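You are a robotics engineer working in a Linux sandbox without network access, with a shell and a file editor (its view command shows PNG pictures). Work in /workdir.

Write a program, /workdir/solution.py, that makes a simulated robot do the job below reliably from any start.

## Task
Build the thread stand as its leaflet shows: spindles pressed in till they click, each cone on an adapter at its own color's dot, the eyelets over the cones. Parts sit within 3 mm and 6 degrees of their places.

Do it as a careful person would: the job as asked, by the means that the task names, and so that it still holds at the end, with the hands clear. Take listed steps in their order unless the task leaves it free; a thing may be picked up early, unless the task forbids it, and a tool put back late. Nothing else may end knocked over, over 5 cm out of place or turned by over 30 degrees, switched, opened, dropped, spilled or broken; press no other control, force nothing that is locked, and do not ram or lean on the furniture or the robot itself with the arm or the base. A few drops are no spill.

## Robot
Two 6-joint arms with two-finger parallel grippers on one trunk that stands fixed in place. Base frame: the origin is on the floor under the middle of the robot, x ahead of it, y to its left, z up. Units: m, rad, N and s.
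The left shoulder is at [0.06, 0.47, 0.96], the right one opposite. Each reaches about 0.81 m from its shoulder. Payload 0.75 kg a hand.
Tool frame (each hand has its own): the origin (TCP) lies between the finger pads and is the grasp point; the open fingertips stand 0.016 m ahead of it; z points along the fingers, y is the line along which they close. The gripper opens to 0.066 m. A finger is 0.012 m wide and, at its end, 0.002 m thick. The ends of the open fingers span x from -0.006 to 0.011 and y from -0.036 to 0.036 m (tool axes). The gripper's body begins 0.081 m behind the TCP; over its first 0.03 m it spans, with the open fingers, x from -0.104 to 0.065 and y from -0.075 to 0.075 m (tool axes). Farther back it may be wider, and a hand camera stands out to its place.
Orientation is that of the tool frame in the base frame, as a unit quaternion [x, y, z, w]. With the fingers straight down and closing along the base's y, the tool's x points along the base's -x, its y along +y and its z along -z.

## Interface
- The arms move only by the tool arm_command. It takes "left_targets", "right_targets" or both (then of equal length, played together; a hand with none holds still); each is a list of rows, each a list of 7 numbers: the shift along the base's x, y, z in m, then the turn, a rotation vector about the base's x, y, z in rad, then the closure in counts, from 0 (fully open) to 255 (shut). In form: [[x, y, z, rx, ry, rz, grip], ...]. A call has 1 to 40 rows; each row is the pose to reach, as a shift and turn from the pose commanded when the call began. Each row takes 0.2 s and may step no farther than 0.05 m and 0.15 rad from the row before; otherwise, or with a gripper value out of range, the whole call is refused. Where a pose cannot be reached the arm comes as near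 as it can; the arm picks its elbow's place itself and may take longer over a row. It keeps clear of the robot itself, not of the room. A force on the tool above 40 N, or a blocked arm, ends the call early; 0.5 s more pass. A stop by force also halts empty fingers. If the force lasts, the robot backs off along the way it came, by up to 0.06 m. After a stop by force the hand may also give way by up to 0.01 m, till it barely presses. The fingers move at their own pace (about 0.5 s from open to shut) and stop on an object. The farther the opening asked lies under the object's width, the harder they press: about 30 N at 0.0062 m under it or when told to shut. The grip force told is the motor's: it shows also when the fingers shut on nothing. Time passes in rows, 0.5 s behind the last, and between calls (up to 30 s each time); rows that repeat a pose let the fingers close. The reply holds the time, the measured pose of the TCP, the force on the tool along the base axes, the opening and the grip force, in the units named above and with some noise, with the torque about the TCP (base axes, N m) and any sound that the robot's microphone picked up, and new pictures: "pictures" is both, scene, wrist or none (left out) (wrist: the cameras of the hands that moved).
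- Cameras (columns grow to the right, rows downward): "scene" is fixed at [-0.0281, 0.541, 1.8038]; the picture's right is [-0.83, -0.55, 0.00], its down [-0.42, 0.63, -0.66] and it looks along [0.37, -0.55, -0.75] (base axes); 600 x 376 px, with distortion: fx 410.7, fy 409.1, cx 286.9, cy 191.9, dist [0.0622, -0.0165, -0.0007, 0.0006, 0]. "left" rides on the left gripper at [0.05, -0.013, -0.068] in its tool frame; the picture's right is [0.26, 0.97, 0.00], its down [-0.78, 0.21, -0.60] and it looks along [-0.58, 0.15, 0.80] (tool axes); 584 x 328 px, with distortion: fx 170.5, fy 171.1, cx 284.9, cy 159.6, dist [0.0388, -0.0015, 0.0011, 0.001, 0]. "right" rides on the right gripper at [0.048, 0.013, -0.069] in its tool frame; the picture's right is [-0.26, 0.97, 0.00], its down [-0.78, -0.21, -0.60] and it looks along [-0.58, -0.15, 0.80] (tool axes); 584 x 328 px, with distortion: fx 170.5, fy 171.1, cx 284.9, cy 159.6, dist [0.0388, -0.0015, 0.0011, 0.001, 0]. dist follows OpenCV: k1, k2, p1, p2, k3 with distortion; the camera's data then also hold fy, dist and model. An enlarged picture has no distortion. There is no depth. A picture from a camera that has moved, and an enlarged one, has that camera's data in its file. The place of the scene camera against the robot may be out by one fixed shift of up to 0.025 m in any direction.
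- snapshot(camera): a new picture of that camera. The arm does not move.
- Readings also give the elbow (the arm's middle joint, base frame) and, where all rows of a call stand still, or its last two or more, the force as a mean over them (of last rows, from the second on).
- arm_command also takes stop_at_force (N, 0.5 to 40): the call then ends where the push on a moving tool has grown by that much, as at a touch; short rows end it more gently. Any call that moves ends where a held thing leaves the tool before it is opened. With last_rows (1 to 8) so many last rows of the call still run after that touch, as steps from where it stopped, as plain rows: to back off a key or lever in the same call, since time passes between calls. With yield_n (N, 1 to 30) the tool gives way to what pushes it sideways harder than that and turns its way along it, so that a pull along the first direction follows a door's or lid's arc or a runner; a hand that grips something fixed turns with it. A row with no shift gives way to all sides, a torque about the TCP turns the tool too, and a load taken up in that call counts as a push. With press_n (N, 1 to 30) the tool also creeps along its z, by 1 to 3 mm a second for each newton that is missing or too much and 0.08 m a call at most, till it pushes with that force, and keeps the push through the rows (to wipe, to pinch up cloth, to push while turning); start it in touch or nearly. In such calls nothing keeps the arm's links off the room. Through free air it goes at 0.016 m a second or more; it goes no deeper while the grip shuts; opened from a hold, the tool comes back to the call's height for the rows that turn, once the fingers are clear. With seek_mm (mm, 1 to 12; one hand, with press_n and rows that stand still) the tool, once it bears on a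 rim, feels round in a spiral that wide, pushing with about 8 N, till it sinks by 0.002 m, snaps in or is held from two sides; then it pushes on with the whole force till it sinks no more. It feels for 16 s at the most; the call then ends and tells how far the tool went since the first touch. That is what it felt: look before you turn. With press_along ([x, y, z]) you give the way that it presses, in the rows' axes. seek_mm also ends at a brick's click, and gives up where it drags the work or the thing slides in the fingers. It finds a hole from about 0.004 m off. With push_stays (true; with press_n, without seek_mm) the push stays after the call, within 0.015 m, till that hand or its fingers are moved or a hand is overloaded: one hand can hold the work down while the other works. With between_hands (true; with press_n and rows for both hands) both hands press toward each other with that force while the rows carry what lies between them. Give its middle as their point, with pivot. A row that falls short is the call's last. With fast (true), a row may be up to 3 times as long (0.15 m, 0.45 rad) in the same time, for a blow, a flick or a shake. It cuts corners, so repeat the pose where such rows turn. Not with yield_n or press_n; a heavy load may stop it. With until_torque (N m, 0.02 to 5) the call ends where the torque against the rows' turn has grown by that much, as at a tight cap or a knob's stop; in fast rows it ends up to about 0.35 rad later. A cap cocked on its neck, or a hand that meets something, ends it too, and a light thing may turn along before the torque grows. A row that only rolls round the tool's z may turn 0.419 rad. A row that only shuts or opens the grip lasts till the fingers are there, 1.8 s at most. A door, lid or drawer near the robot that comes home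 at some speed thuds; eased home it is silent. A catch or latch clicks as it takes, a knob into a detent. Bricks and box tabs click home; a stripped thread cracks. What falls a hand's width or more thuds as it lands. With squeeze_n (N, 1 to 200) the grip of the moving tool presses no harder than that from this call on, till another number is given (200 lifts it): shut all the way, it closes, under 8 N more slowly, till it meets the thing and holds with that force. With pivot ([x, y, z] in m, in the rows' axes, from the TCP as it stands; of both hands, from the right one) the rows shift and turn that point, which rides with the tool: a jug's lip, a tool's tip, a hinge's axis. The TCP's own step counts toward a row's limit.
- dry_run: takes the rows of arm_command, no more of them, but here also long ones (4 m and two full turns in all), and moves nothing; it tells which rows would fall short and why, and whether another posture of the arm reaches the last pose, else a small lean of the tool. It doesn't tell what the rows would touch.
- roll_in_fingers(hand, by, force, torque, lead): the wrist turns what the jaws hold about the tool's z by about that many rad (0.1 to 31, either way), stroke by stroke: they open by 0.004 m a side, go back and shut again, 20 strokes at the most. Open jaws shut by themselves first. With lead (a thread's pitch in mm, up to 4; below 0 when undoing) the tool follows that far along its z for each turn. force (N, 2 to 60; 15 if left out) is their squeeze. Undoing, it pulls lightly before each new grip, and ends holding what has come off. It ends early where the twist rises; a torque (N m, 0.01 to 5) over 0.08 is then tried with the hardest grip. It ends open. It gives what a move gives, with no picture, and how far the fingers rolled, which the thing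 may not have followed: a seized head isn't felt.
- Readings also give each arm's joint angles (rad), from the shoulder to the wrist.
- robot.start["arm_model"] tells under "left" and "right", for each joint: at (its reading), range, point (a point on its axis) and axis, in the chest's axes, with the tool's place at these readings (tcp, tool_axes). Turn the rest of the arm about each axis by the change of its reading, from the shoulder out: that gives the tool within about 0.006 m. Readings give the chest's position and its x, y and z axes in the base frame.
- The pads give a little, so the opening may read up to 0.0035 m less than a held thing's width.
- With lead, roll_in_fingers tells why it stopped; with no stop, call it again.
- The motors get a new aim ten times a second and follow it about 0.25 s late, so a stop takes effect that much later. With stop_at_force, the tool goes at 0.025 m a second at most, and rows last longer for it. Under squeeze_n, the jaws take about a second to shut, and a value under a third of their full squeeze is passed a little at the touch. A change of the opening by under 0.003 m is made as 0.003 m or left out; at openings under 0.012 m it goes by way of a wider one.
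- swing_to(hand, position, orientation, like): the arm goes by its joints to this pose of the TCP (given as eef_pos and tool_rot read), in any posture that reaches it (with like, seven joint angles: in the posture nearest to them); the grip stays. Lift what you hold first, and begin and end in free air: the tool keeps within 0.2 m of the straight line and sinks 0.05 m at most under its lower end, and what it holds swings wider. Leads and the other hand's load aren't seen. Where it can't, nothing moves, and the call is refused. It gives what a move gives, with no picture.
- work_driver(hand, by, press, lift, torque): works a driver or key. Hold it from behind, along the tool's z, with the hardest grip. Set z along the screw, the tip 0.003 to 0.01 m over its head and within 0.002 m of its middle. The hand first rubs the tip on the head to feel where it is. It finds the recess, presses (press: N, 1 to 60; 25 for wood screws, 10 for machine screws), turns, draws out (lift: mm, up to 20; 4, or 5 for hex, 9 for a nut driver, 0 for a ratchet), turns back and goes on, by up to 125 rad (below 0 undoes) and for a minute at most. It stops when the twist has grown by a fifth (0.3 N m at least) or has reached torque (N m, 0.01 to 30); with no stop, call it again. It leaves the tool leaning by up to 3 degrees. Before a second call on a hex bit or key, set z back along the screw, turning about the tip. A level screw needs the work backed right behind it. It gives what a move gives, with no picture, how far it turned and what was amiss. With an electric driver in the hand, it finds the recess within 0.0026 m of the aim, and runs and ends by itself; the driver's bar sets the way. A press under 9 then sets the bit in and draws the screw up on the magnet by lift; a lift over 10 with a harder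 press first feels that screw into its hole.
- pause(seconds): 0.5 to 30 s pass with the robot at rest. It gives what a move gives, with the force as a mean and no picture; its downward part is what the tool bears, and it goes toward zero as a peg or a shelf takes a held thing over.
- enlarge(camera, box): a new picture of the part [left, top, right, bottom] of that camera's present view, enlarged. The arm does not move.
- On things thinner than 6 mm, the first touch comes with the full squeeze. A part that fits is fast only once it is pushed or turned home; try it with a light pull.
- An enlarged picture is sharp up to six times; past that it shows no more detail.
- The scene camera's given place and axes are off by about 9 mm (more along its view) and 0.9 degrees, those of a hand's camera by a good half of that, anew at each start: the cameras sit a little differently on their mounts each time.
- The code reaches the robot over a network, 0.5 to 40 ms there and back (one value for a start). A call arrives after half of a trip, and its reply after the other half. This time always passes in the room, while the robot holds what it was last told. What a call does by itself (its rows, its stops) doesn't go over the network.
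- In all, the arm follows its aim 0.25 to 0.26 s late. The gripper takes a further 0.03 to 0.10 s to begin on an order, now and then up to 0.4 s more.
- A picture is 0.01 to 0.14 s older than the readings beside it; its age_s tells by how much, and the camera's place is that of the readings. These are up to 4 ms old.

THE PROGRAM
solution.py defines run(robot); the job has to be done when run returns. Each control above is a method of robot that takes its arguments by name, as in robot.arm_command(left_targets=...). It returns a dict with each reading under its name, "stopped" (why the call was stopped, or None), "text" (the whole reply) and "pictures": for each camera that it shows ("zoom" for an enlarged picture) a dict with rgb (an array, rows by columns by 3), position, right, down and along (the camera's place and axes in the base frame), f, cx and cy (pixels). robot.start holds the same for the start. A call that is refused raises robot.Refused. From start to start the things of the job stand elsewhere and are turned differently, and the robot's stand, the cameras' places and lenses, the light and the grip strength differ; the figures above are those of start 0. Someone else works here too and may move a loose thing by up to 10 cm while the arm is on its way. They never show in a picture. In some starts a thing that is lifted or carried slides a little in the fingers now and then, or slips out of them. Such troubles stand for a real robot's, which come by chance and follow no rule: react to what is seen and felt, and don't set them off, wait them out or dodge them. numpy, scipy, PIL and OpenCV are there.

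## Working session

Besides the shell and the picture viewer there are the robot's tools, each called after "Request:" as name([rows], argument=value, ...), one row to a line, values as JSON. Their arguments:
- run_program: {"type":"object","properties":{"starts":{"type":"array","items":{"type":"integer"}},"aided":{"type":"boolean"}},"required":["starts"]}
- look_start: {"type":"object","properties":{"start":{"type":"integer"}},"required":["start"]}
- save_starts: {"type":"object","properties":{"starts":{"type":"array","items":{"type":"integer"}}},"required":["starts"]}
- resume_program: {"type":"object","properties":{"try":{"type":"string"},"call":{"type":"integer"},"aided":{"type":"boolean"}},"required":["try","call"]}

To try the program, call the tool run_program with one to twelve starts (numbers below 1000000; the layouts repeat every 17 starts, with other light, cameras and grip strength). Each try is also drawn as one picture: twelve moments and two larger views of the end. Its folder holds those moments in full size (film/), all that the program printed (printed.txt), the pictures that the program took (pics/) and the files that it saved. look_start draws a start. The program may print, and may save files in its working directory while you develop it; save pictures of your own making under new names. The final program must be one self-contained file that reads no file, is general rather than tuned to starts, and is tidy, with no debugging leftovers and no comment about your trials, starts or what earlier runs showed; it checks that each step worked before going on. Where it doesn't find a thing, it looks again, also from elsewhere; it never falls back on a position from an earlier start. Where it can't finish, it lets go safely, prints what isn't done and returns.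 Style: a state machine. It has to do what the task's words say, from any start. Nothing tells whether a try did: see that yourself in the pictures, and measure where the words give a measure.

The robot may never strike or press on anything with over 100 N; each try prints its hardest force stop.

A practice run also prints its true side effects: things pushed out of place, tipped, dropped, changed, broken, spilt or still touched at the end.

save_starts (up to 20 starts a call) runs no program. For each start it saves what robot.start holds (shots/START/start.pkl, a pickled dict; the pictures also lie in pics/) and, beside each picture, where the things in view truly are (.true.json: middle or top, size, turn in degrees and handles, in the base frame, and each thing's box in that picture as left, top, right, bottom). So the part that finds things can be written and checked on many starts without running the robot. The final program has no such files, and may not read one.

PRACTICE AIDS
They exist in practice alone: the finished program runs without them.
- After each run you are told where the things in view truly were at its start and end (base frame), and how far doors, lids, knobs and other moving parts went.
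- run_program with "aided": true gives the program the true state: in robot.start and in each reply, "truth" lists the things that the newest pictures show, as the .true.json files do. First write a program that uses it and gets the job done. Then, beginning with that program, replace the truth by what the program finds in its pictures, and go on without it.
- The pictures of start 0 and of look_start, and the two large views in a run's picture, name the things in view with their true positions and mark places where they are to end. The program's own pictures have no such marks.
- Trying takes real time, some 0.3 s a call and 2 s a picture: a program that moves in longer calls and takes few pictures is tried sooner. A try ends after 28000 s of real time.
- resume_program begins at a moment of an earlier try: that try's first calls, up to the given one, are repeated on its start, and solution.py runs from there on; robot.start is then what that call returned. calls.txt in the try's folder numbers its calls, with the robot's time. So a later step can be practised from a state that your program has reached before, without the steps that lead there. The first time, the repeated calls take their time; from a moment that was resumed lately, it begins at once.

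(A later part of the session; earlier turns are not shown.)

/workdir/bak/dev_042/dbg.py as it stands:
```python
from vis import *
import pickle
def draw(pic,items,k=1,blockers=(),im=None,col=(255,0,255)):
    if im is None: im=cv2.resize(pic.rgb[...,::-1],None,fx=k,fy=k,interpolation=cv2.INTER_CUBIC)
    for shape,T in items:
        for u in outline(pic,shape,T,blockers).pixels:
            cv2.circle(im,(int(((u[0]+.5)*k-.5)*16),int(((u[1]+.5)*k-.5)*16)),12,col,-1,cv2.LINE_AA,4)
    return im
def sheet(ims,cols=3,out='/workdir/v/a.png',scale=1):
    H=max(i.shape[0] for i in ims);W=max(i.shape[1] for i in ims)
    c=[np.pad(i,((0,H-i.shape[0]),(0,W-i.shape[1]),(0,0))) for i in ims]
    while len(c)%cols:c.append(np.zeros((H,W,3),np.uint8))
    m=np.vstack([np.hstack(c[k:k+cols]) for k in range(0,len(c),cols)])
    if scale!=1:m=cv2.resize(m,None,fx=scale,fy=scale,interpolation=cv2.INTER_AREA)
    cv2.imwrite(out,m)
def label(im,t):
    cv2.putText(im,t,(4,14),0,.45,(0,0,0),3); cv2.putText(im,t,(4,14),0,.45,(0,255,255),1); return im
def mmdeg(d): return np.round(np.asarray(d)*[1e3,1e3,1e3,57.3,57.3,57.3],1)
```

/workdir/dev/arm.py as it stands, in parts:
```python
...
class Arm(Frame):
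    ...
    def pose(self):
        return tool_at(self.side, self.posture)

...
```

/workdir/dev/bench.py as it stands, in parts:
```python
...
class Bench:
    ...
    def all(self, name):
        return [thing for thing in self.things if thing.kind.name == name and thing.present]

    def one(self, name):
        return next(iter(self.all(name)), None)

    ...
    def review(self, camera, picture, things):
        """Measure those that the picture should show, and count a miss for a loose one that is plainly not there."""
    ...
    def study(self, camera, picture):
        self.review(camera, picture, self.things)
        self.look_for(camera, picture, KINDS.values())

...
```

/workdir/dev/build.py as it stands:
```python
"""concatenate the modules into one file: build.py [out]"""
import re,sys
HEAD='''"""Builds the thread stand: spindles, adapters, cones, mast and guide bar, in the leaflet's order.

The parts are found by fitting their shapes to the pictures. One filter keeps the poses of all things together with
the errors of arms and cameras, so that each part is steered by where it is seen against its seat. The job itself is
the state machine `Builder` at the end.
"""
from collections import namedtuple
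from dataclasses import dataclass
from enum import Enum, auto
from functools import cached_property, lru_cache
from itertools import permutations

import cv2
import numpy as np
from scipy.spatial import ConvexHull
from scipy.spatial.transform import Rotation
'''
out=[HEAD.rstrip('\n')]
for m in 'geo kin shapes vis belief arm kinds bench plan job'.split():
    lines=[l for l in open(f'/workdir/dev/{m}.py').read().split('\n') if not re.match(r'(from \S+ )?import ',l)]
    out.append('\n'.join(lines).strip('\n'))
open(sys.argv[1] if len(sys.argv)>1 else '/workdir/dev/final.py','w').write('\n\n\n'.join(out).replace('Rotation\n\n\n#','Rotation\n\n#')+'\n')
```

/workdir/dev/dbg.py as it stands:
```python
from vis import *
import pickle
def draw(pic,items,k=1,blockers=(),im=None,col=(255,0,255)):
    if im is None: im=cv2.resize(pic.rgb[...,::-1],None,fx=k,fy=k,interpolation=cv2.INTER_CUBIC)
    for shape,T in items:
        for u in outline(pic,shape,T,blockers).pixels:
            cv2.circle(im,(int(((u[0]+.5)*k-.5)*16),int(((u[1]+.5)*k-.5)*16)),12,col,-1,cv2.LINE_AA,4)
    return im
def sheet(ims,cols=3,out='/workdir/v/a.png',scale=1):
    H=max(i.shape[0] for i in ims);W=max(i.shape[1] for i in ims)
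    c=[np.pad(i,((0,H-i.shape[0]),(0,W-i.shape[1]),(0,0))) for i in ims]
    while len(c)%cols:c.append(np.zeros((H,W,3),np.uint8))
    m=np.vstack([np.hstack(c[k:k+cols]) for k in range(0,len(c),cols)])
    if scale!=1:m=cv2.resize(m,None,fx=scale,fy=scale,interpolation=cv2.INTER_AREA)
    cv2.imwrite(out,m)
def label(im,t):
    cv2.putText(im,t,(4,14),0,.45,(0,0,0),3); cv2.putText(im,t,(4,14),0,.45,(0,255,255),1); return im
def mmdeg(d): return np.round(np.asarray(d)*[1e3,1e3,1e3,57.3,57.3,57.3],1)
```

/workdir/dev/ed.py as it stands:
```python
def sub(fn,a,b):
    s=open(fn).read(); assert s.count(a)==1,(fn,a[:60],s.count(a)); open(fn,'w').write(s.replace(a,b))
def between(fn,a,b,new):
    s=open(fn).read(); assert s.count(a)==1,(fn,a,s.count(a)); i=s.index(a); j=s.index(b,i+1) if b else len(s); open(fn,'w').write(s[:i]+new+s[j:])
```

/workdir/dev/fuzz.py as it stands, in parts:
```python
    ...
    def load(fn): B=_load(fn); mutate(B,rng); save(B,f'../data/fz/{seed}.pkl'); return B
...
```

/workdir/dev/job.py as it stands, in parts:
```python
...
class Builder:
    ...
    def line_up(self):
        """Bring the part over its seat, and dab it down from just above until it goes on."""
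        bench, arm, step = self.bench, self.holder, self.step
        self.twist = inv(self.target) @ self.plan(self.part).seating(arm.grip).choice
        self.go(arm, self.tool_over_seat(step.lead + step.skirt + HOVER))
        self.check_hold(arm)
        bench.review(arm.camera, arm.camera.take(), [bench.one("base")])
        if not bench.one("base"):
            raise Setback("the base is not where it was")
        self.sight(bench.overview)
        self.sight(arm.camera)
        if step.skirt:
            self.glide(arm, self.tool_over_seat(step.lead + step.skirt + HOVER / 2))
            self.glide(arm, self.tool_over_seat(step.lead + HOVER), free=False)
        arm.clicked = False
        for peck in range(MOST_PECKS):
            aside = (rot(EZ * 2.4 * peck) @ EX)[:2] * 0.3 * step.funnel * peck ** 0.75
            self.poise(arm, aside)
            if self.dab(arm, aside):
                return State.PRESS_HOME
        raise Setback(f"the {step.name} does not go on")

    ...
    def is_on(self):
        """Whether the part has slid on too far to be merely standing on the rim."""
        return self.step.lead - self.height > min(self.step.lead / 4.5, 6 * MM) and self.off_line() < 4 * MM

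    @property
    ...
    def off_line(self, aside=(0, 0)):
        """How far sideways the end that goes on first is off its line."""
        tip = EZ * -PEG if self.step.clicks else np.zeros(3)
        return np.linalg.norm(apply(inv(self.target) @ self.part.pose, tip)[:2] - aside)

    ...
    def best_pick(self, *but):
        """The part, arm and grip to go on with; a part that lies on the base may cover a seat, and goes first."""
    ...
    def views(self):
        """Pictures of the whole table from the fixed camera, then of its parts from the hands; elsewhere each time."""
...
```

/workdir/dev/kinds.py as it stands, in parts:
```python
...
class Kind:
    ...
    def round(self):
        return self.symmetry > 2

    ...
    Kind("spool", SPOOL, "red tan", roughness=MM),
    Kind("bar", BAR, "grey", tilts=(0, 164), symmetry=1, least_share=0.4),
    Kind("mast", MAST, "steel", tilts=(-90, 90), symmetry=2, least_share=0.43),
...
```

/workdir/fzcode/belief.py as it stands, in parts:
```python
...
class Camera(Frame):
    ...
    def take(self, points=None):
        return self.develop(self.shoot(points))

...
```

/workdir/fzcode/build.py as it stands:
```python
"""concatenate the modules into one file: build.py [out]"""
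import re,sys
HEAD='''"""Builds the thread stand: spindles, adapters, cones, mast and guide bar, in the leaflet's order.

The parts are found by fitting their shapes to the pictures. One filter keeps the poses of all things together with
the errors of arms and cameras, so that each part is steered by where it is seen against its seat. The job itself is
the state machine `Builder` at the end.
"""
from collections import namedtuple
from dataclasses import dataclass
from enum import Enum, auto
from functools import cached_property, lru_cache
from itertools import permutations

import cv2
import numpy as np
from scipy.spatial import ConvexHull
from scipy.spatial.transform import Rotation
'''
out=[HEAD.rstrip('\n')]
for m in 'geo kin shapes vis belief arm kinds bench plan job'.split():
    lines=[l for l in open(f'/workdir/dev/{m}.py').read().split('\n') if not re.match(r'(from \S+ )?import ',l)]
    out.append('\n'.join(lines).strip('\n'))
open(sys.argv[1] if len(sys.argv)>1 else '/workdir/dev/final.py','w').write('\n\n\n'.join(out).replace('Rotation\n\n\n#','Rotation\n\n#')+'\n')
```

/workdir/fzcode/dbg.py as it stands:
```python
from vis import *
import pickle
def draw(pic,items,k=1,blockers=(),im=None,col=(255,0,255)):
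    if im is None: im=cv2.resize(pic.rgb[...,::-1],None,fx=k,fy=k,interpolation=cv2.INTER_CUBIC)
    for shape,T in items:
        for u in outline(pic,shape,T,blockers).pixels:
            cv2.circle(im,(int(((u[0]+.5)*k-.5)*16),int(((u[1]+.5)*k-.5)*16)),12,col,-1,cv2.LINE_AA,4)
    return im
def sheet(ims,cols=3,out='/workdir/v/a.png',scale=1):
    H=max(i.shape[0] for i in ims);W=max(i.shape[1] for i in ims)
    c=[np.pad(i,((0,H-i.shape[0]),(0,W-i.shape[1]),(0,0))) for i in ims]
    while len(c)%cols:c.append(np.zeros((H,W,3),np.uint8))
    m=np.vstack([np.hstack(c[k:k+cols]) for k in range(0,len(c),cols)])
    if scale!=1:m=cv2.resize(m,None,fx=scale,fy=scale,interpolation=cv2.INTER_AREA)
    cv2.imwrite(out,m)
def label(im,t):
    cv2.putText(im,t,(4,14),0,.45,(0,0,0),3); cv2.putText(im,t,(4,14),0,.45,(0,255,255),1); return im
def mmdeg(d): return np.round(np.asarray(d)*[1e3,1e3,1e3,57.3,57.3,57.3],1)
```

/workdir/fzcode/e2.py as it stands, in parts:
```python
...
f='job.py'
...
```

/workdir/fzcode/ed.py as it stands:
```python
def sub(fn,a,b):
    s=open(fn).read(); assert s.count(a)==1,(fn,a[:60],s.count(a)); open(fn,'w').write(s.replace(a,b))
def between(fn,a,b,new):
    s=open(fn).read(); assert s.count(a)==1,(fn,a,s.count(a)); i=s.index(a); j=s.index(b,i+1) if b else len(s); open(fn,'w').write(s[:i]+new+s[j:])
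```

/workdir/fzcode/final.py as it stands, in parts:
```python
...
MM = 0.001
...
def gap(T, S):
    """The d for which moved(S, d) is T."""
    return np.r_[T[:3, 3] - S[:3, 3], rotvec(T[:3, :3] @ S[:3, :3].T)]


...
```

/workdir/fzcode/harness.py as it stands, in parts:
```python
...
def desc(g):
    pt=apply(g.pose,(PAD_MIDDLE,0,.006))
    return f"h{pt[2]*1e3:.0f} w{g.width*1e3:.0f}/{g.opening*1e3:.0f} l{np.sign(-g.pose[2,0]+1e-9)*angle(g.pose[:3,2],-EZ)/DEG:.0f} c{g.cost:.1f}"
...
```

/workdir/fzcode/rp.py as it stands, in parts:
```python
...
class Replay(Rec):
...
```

View /workdir/v/a.png

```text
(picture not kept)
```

```bash
cd /workdir/dev; python - <<'E'
import glob,cv2,pickle
from dbg import sheet
ims=[]
for r,lo in (('044_start503',369),('044_start510',702)):
    fs=[f for f in sorted(glob.glob(f'/workdir/runs/{r}/ov/*.jpg')) if int(f[-7:-4])>lo and cv2.imread(f).shape[1]>700]
    im=cv2.imread(fs[0]); h,w=im.shape[:2]; ims.append(cv2.resize(im[int(.1*h):int(.75*h),int(.25*w):],(900,640)))
    print(fs[0])
sheet(ims,2)
E
python lg.py 044_start510 195 330 | cut -c1-400;  python lg.py 044_start504 560 810 | cut -c1-900
```

```text
/workdir/runs/044_start503/ov/376.jpg
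/workdir/runs/044_start510/ov/710.jpg
/workdir/runs/044_start510  | 206 LINE_ !! #207 DROP spindle right at [ 0.51 -0.35  1.02] row 16/21 !! line_up: the right hand was stopped on its way
209 RECOV
209 SURVE xsleaf xrspin xrspin
232 PICK spindle R:h24 w11/25 l120 c1.7 t144 xrspin xrspin xrspin !! pick: the spindle is not where it was
237 RECOV
238 SURVE xsspin xrspin xrspin xrspin
262 PICK spindle R:h27 w11/25 l60 c1.4 t105 xrspin xrspin !! pick: the spindle is not where it was
265 RECOV
265 SURVE xsthim xsspin xrspin xrspin xrspin xrthim
288 PICK spindle R:h24 w11/25 l120 c1.7 t146 xrspin xrspin xrspin !! pick: the spindle is not where it was
291 RECOV
292 SURVE xsspin xrspin xrspin xrspin
315 PICK spindle R:h23 w11/25 l0 c0.4 t0 xrspin | 326 LINE_ xrspin s26.2/0.9 26.4/0.9 12.8/2.2 13.5/0.4 9.5/0.3 3.7/0.3
/workdir/runs/044_start504 
664 RECOV | 675 LINE_ s72.2/2.6 72.4/2.3 31.3/1.1 s30.5/1.4 27.7/1.6 s27.7/1.0 26.4/1.4 s26.8/0.9 26.3/1.9 s26.3/1.7 26.2/1.9 s26.5/2.4 27.8/2.9 s27.0/3.1 27.2/1.6 s26.7/1.1 26.3/1.1 s26.7/0.6 27.2/2.1 s26.8/1.9 27.2/3.2 s26.9/3.1 26.2/3.3 s26.5/3.3 28.1/4.0 s27.8/4.2 30.9/2.2 s30.6/2.5 29.9/1.4 s29.8/1.3 26.5/0.8 s26.3/0.7 26.3/0.6 s26.3/0.3 25.9/1.6 s26.2/1.7 26.3/2.1 s26.2/2.0 28.9/2.1 s28.3/2.2 30.2/2.6 s30.0/2.7 25.7/1.6 s25.7/1.8 25.6/3.0 s25.7/3.0 25.5/3.6 s25.5/3.5 25.3/3.7 s25.2/3.5 30.3/2.9 s29.8/2.9 25.4/3.1 s25.4/2.6 25.0/1.5 s25.1/1.2 25.1/1.0 s25.0/0.6 25.3/1.4 s25.1/1.1 28.9/3.4 s28.6/3.2 23.5/3.3 s23.3/3.7 18.7/3.6 s18.7/4.0 | 778 PRESS P4:1.4 -0.5/4.0 s-0.6/4.6 !! press_home: the red cone does not go on
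785 RECOV | 795 SET_D xrred  xrred 
801 PICK red cone R:h56 w34/48 l-60 c0.6 t97 !! pick: there is no free way for the right hand
801 RECOV
801 SURVE xsred 
```

View /workdir/v/a.png

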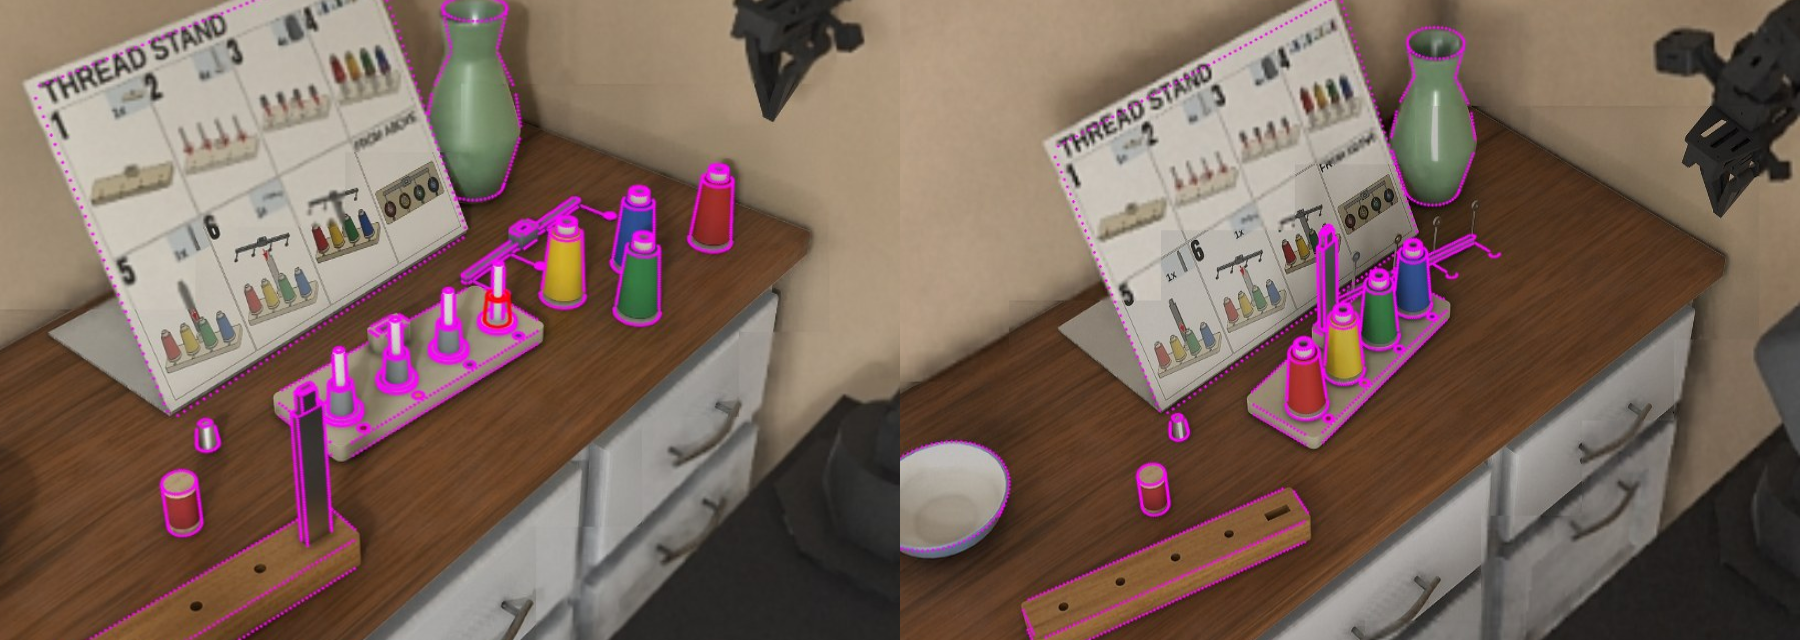

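```bash
cd /workdir/dev; python - <<'E'
from ed import *
sub('job.py','''bench.review(arm.camera, arm.camera.take(), [bench.one("base")])''','''bench.review(arm.camera, arm.camera.take(), bench.all("base"))''')
sub('job.py','''        return self.step.lead - self.height > min(self.step.lead / 4.5, 6 * MM) and self.off_line() < 4 * MM
''','''        depth = self.step.lead - self.height
        return depth > min(self.step.lead / 4.5, 6 * MM) and self.off_line() < 3.6 * MM + 0.11 * depth
''')
sub('kinds.py','''tilts=(0, 164), symmetry=1''','''tilts=(0, 164), leanings=(90,), symmetry=1''')
E
cat > y7.py <<'E'
"""bar found in the first panorama of recorded runs, against what the run itself found"""
from rp import *
for f in sorted(glob.glob('/workdir/runs/04[24]*/st/0006_SURVEY.pkl'))[int(sys.argv[1])::2]+(['/workdir/runs/044_start510/st/0702_SURVEY.pkl'] if sys.argv[1]=='0' else []):
    d=f.split('/st/')[0]; R=Replay(d,int(f.split('/')[-1][:4])); B=load(f,R); b=B.bench
    try:
        cam,pic=next(B.views()); b.study(cam,pic)
    except Diverged: print('div'); continue
    old=load(sorted(glob.glob(d+'/st/*_PICK.pkl'))[0]).bench; t=b.one('bar')
    print(d[14:],len(b.things),len(old.things),t and (mmdeg(gap(t.pose,old.one('bar').pose)),t.middle,t.pose[:3,2],round(t.quality,2)),flush=True)
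    if '0702' in f and t: B.step=B.due; c=B.best_pick(); print('pick',c and (c[1].side,desc(c[2])))
E
(timeout 500 python y7.py 0 > /tmp/a.txt 2>&1 & timeout 500 python y7.py 1 > /tmp/b.txt 2>&1; wait); cat /tmp/a.txt /tmp/b.txt | cut -c1-190
```

```text
042_start409 20 21 (array([-13.9, -14.5,   0.4,   0. ,   0.1,   0.2]), array([ 0.57, -0.5 ,  0.92]), array([-0., -0.,  1.]), np.float64(0.6))
042_start411 20 21 (array([-17.1, -15.1,   0.4,   0. ,   0.1,  -1. ]), array([ 0.52, -0.46,  0.92]), array([-0.,  0.,  1.]), np.float64(0.6))
042_start413 21 21 (array([6.4, 8.9, 0.4, 0. , 0.1, 0.4]), array([ 0.64, -0.44,  0.92]), array([-0., -0.,  1.]), np.float64(0.56))
042_start416 20 21 (array([-4.5, -2.9,  0.2,  0. , -0.1, -0.1]), array([ 0.54, -0.58,  0.92]), array([ 0., -0.,  1.]), np.float64(0.5))
042_start443 21 21 (array([-11.4,  -4.4,   0.5,  -0. ,   0.1,   0.5]), array([ 0.57, -0.49,  0.92]), array([-0., -0.,  1.]), np.float64(0.62))
044_start501 21 21 (array([-4.3, -5.5,  0.3,  0. , -0.1, -0.5]), array([ 0.54, -0.58,  0.92]), array([ 0., -0.,  1.]), np.float64(0.5))
044_start503 21 21 (array([ 7.3, 15.1,  0.3,  0. ,  0.1,  0.8]), array([ 0.52, -0.51,  0.92]), array([-0., -0.,  1.]), np.float64(0.58))
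044_start505 21 21 (array([-4.1,  3.7,  0.4,  0. ,  0.1, -0.3]), array([ 0.64, -0.5 ,  0.92]), array([-0., -0.,  1.]), np.float64(0.54))
044_start507 20 21 (array([ 4.9, 24. ,  0.5,  0. ,  0.1,  0.6]), array([ 0.53, -0.48,  0.92]), array([-0., -0.,  1.]), np.float64(0.52))
044_start509 21 21 (array([-20.6,   1. ,   0.3,   0.1,   0.1,  -1.2]), array([ 0.52, -0.51,  0.92]), array([-0., -0.,  1.]), np.float64(0.57))
044_start511 20 21 (array([10.6, 10.2,  0.4,  0. ,  0.1,  1.1]), array([ 0.6 , -0.47,  0.92]), array([-0., -0.,  1.]), np.float64(0.56))
044_start510 21 21 (array([ -22. ,  195.9,   18.1, -177.7,   15.5,   18.8]), array([ 0.57, -0.37,  0.92]), array([-0.21,  0.03, -0.98]), np.float64(0.25))
pick None
042_start410 20 21 (array([ 7.1, -3.9,  0.3,  0. ,  0.1, -0.9]), array([ 0.6 , -0.44,  0.92]), array([-0., -0.,  1.]), np.float64(0.59))
042_start412 20 20 (array([ 9.6,  5.3,  0.4,  0. ,  0.1, -0.1]), array([ 0.6 , -0.43,  0.92]), array([-0., -0.,  1.]), np.float64(0.65))
042_start414 21 21 (array([-11.4,   7.5,   0.4,   0.1,   0.1,   0.2]), array([ 0.52, -0.56,  0.92]), array([-0., -0.,  1.]), np.float64(0.6))
042_start426 21 21 (array([-34.6,  -2.5,   0.4,   0. ,   0.1,  -0.6]), array([ 0.55, -0.49,  0.92]), array([-0., -0.,  1.]), np.float64(0.6))
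044_start500 21 21 (array([10.4,  5.6,  0.1,  0. ,  0. , -0.4]), array([ 0.59, -0.44,  0.92]), array([-0., -0.,  1.]), np.float64(0.6))
044_start502 21 21 (array([5. , 1.1, 0.4, 0. , 0.1, 0.1]), array([ 0.64, -0.44,  0.92]), array([-0., -0.,  1.]), np.float64(0.59))
044_start504 21 21 (array([13.4, -5.6,  0.5,  0. ,  0.1,  0. ]), array([ 0.61, -0.47,  0.92]), array([-0., -0.,  1.]), np.float64(0.62))
044_start506 21 21 (array([-6.3,  4.4,  0.4,  0. ,  0.1, -0.4]), array([ 0.59, -0.52,  0.92]), array([-0., -0.,  1.]), np.float64(0.52))
044_start508 20 21 (array([  2.1, -20.8,   0.2,  -0. ,   0.1,  -0.7]), array([ 0.54, -0.46,  0.92]), array([-0., -0.,  1.]), np.float64(0.66))
044_start510 21 21 (array([-2. ,  8.1,  0.3,  0. ,  0.1,  0.1]), array([ 0.6 , -0.56,  0.92]), array([-0.,  0.,  1.]), np.float64(0.59))
```

```bash
cd /workdir/dev; python - <<'E'
from ed import *
sub('kinds.py','''tilts=(0, 164), leanings=(90,), symmetry=1''','''tilts=(0, 164), symmetry=1''')
E
python build.py /workdir/solution.py; cd /workdir; awk 'length>120' solution.py | head; python -c "import solution; print('imports')"; python -m pyflakes solution.py 2>&1 | head; cp solution.py bak/solution_v4.py; mkdir -p bak/dev_045; cp dev/*.py bak/dev_045/; diff bak/solution_v3.py solution.py; head -30 solution.py; grep -n "open(\|pickle\|truth\|import " solution.py
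```

```text
imports
python3.13: No module named pyflakes
874a875
> STRETCHED = 0.42  # an elbow straighter than this no longer follows its aim
1002a1004,1005
>         if end[2] < STRETCHED:
>             return False
1008c1011,1012
<         self.trim = self.trim + (0.35 + 0.55 / self.strokes ** 2) * (end - self.posture).clip(-0.02, 0.02)
---
>         shortfall = (end - self.posture) / max(np.abs(end - self.posture).max() / 0.025, 1)
>         self.trim = self.trim + (0.35 + 0.55 / self.strokes ** 2) * shortfall
1187c1191
<         self.give = 0.0  # how far the fingers may shove a small, light thing
---
>         self.give = 0.0  # how far the fingers may shove a low, light thing
1421c1425,1426
<             if self.has_room(picture, kind, T, blockers) and spill(picture, kind, T, known) < kind.most_spill + 0.25:
---
>             apart = spill(picture, kind, T, known, 0.5) < kind.most_spill + 0.25
>             if apart and self.has_room(picture, kind, T, blockers):
1425c1430
<                 beside = spill(picture, kind, found.pose, known) / kind.most_spill
---
>                 beside = spill(picture, kind, found.pose, known, 0.8 * (found.share > 0.67)) / kind.most_spill
1480,1481c1485,1486
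< def spill(picture, kind, T, known):
<     """How much that looks like the thing lies round it; a true sighting stands out from its surroundings."""
---
> def spill(picture, kind, T, known, excuse):
>     """How much lies round the thing that looks like it; round a part, that share of known things is excused."""
1485c1490
<     return alike[ring].sum() / max(ring.sum(), 1)
---
>     return (alike[ring] * (1 - excuse * known[ring] * (kind.shape in HANDLED))).sum() / max(ring.sum(), 1)
1498c1503
< LIGHT = (SPOOL, THIMBLE, ADAPTER)
---
> SHOVABLE = (SPOOL, THIMBLE, ADAPTER, BASE)
1537c1542
<         self.gives = [give * (shape in LIGHT) for shape, _ in solids]
---
>         self.gives = [give * (shape in SHOVABLE) for shape, _ in solids]
2041c2046
<         """Turn to a tall part of a later step that stands in the way, to lay it aside; else shove a small thing."""
---
>         """Turn to a tall part of a later step that stands in the way, to lay it aside; else shove a low thing."""
2078c2083
<         bench.review(arm.camera, arm.camera.take(), [bench.one("base")])
---
>         bench.review(arm.camera, arm.camera.take(), bench.all("base"))
2114a2120
>         was_on = self.is_on
2116c2122
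<         if not (arm.clicked or self.is_on):
---
>         if not (was_on or arm.clicked or self.is_on):
2216c2222,2223
<         return self.step.lead - self.height > min(self.step.lead / 4.5, 6 * MM) and self.off_line() < 4 * MM
---
>         depth = self.step.lead - self.height
>         return depth > min(self.step.lead / 4.5, 6 * MM) and self.off_line() < 3.6 * MM + 0.11 * depth
"""Builds the thread stand: spindles, adapters, cones, mast and guide bar, in the leaflet's order.

The parts are found by fitting their shapes to the pictures. One filter keeps the poses of all things together with
the errors of arms and cameras, so that each part is steered by where it is seen against its seat. The job itself is
the state machine `Builder` at the end.
"""
from collections import namedtuple
from dataclasses import dataclass
from enum import Enum, auto
from functools import cached_property, lru_cache
from itertools import permutations

import cv2
import numpy as np
from scipy.spatial import ConvexHull
from scipy.spatial.transform import Rotation

# ---------------------------------------------------------------- geometry

MM = 0.001
DEG = np.pi / 180
EX, EY, EZ = np.eye(3)


def unit(v):
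    v = np.asarray(v, float)
    return v / np.maximum(np.linalg.norm(v, axis=-1, keepdims=True), 1e-12)


def rot(vector):
7:from collections import namedtuple
8:from dataclasses import dataclass
9:from enum import Enum, auto
10:from functools import cached_property, lru_cache
11:from itertools import permutations
13:import cv2
14:import numpy as np
15:from scipy.spatial import ConvexHull
16:from scipy.spatial.transform import Rotation
```

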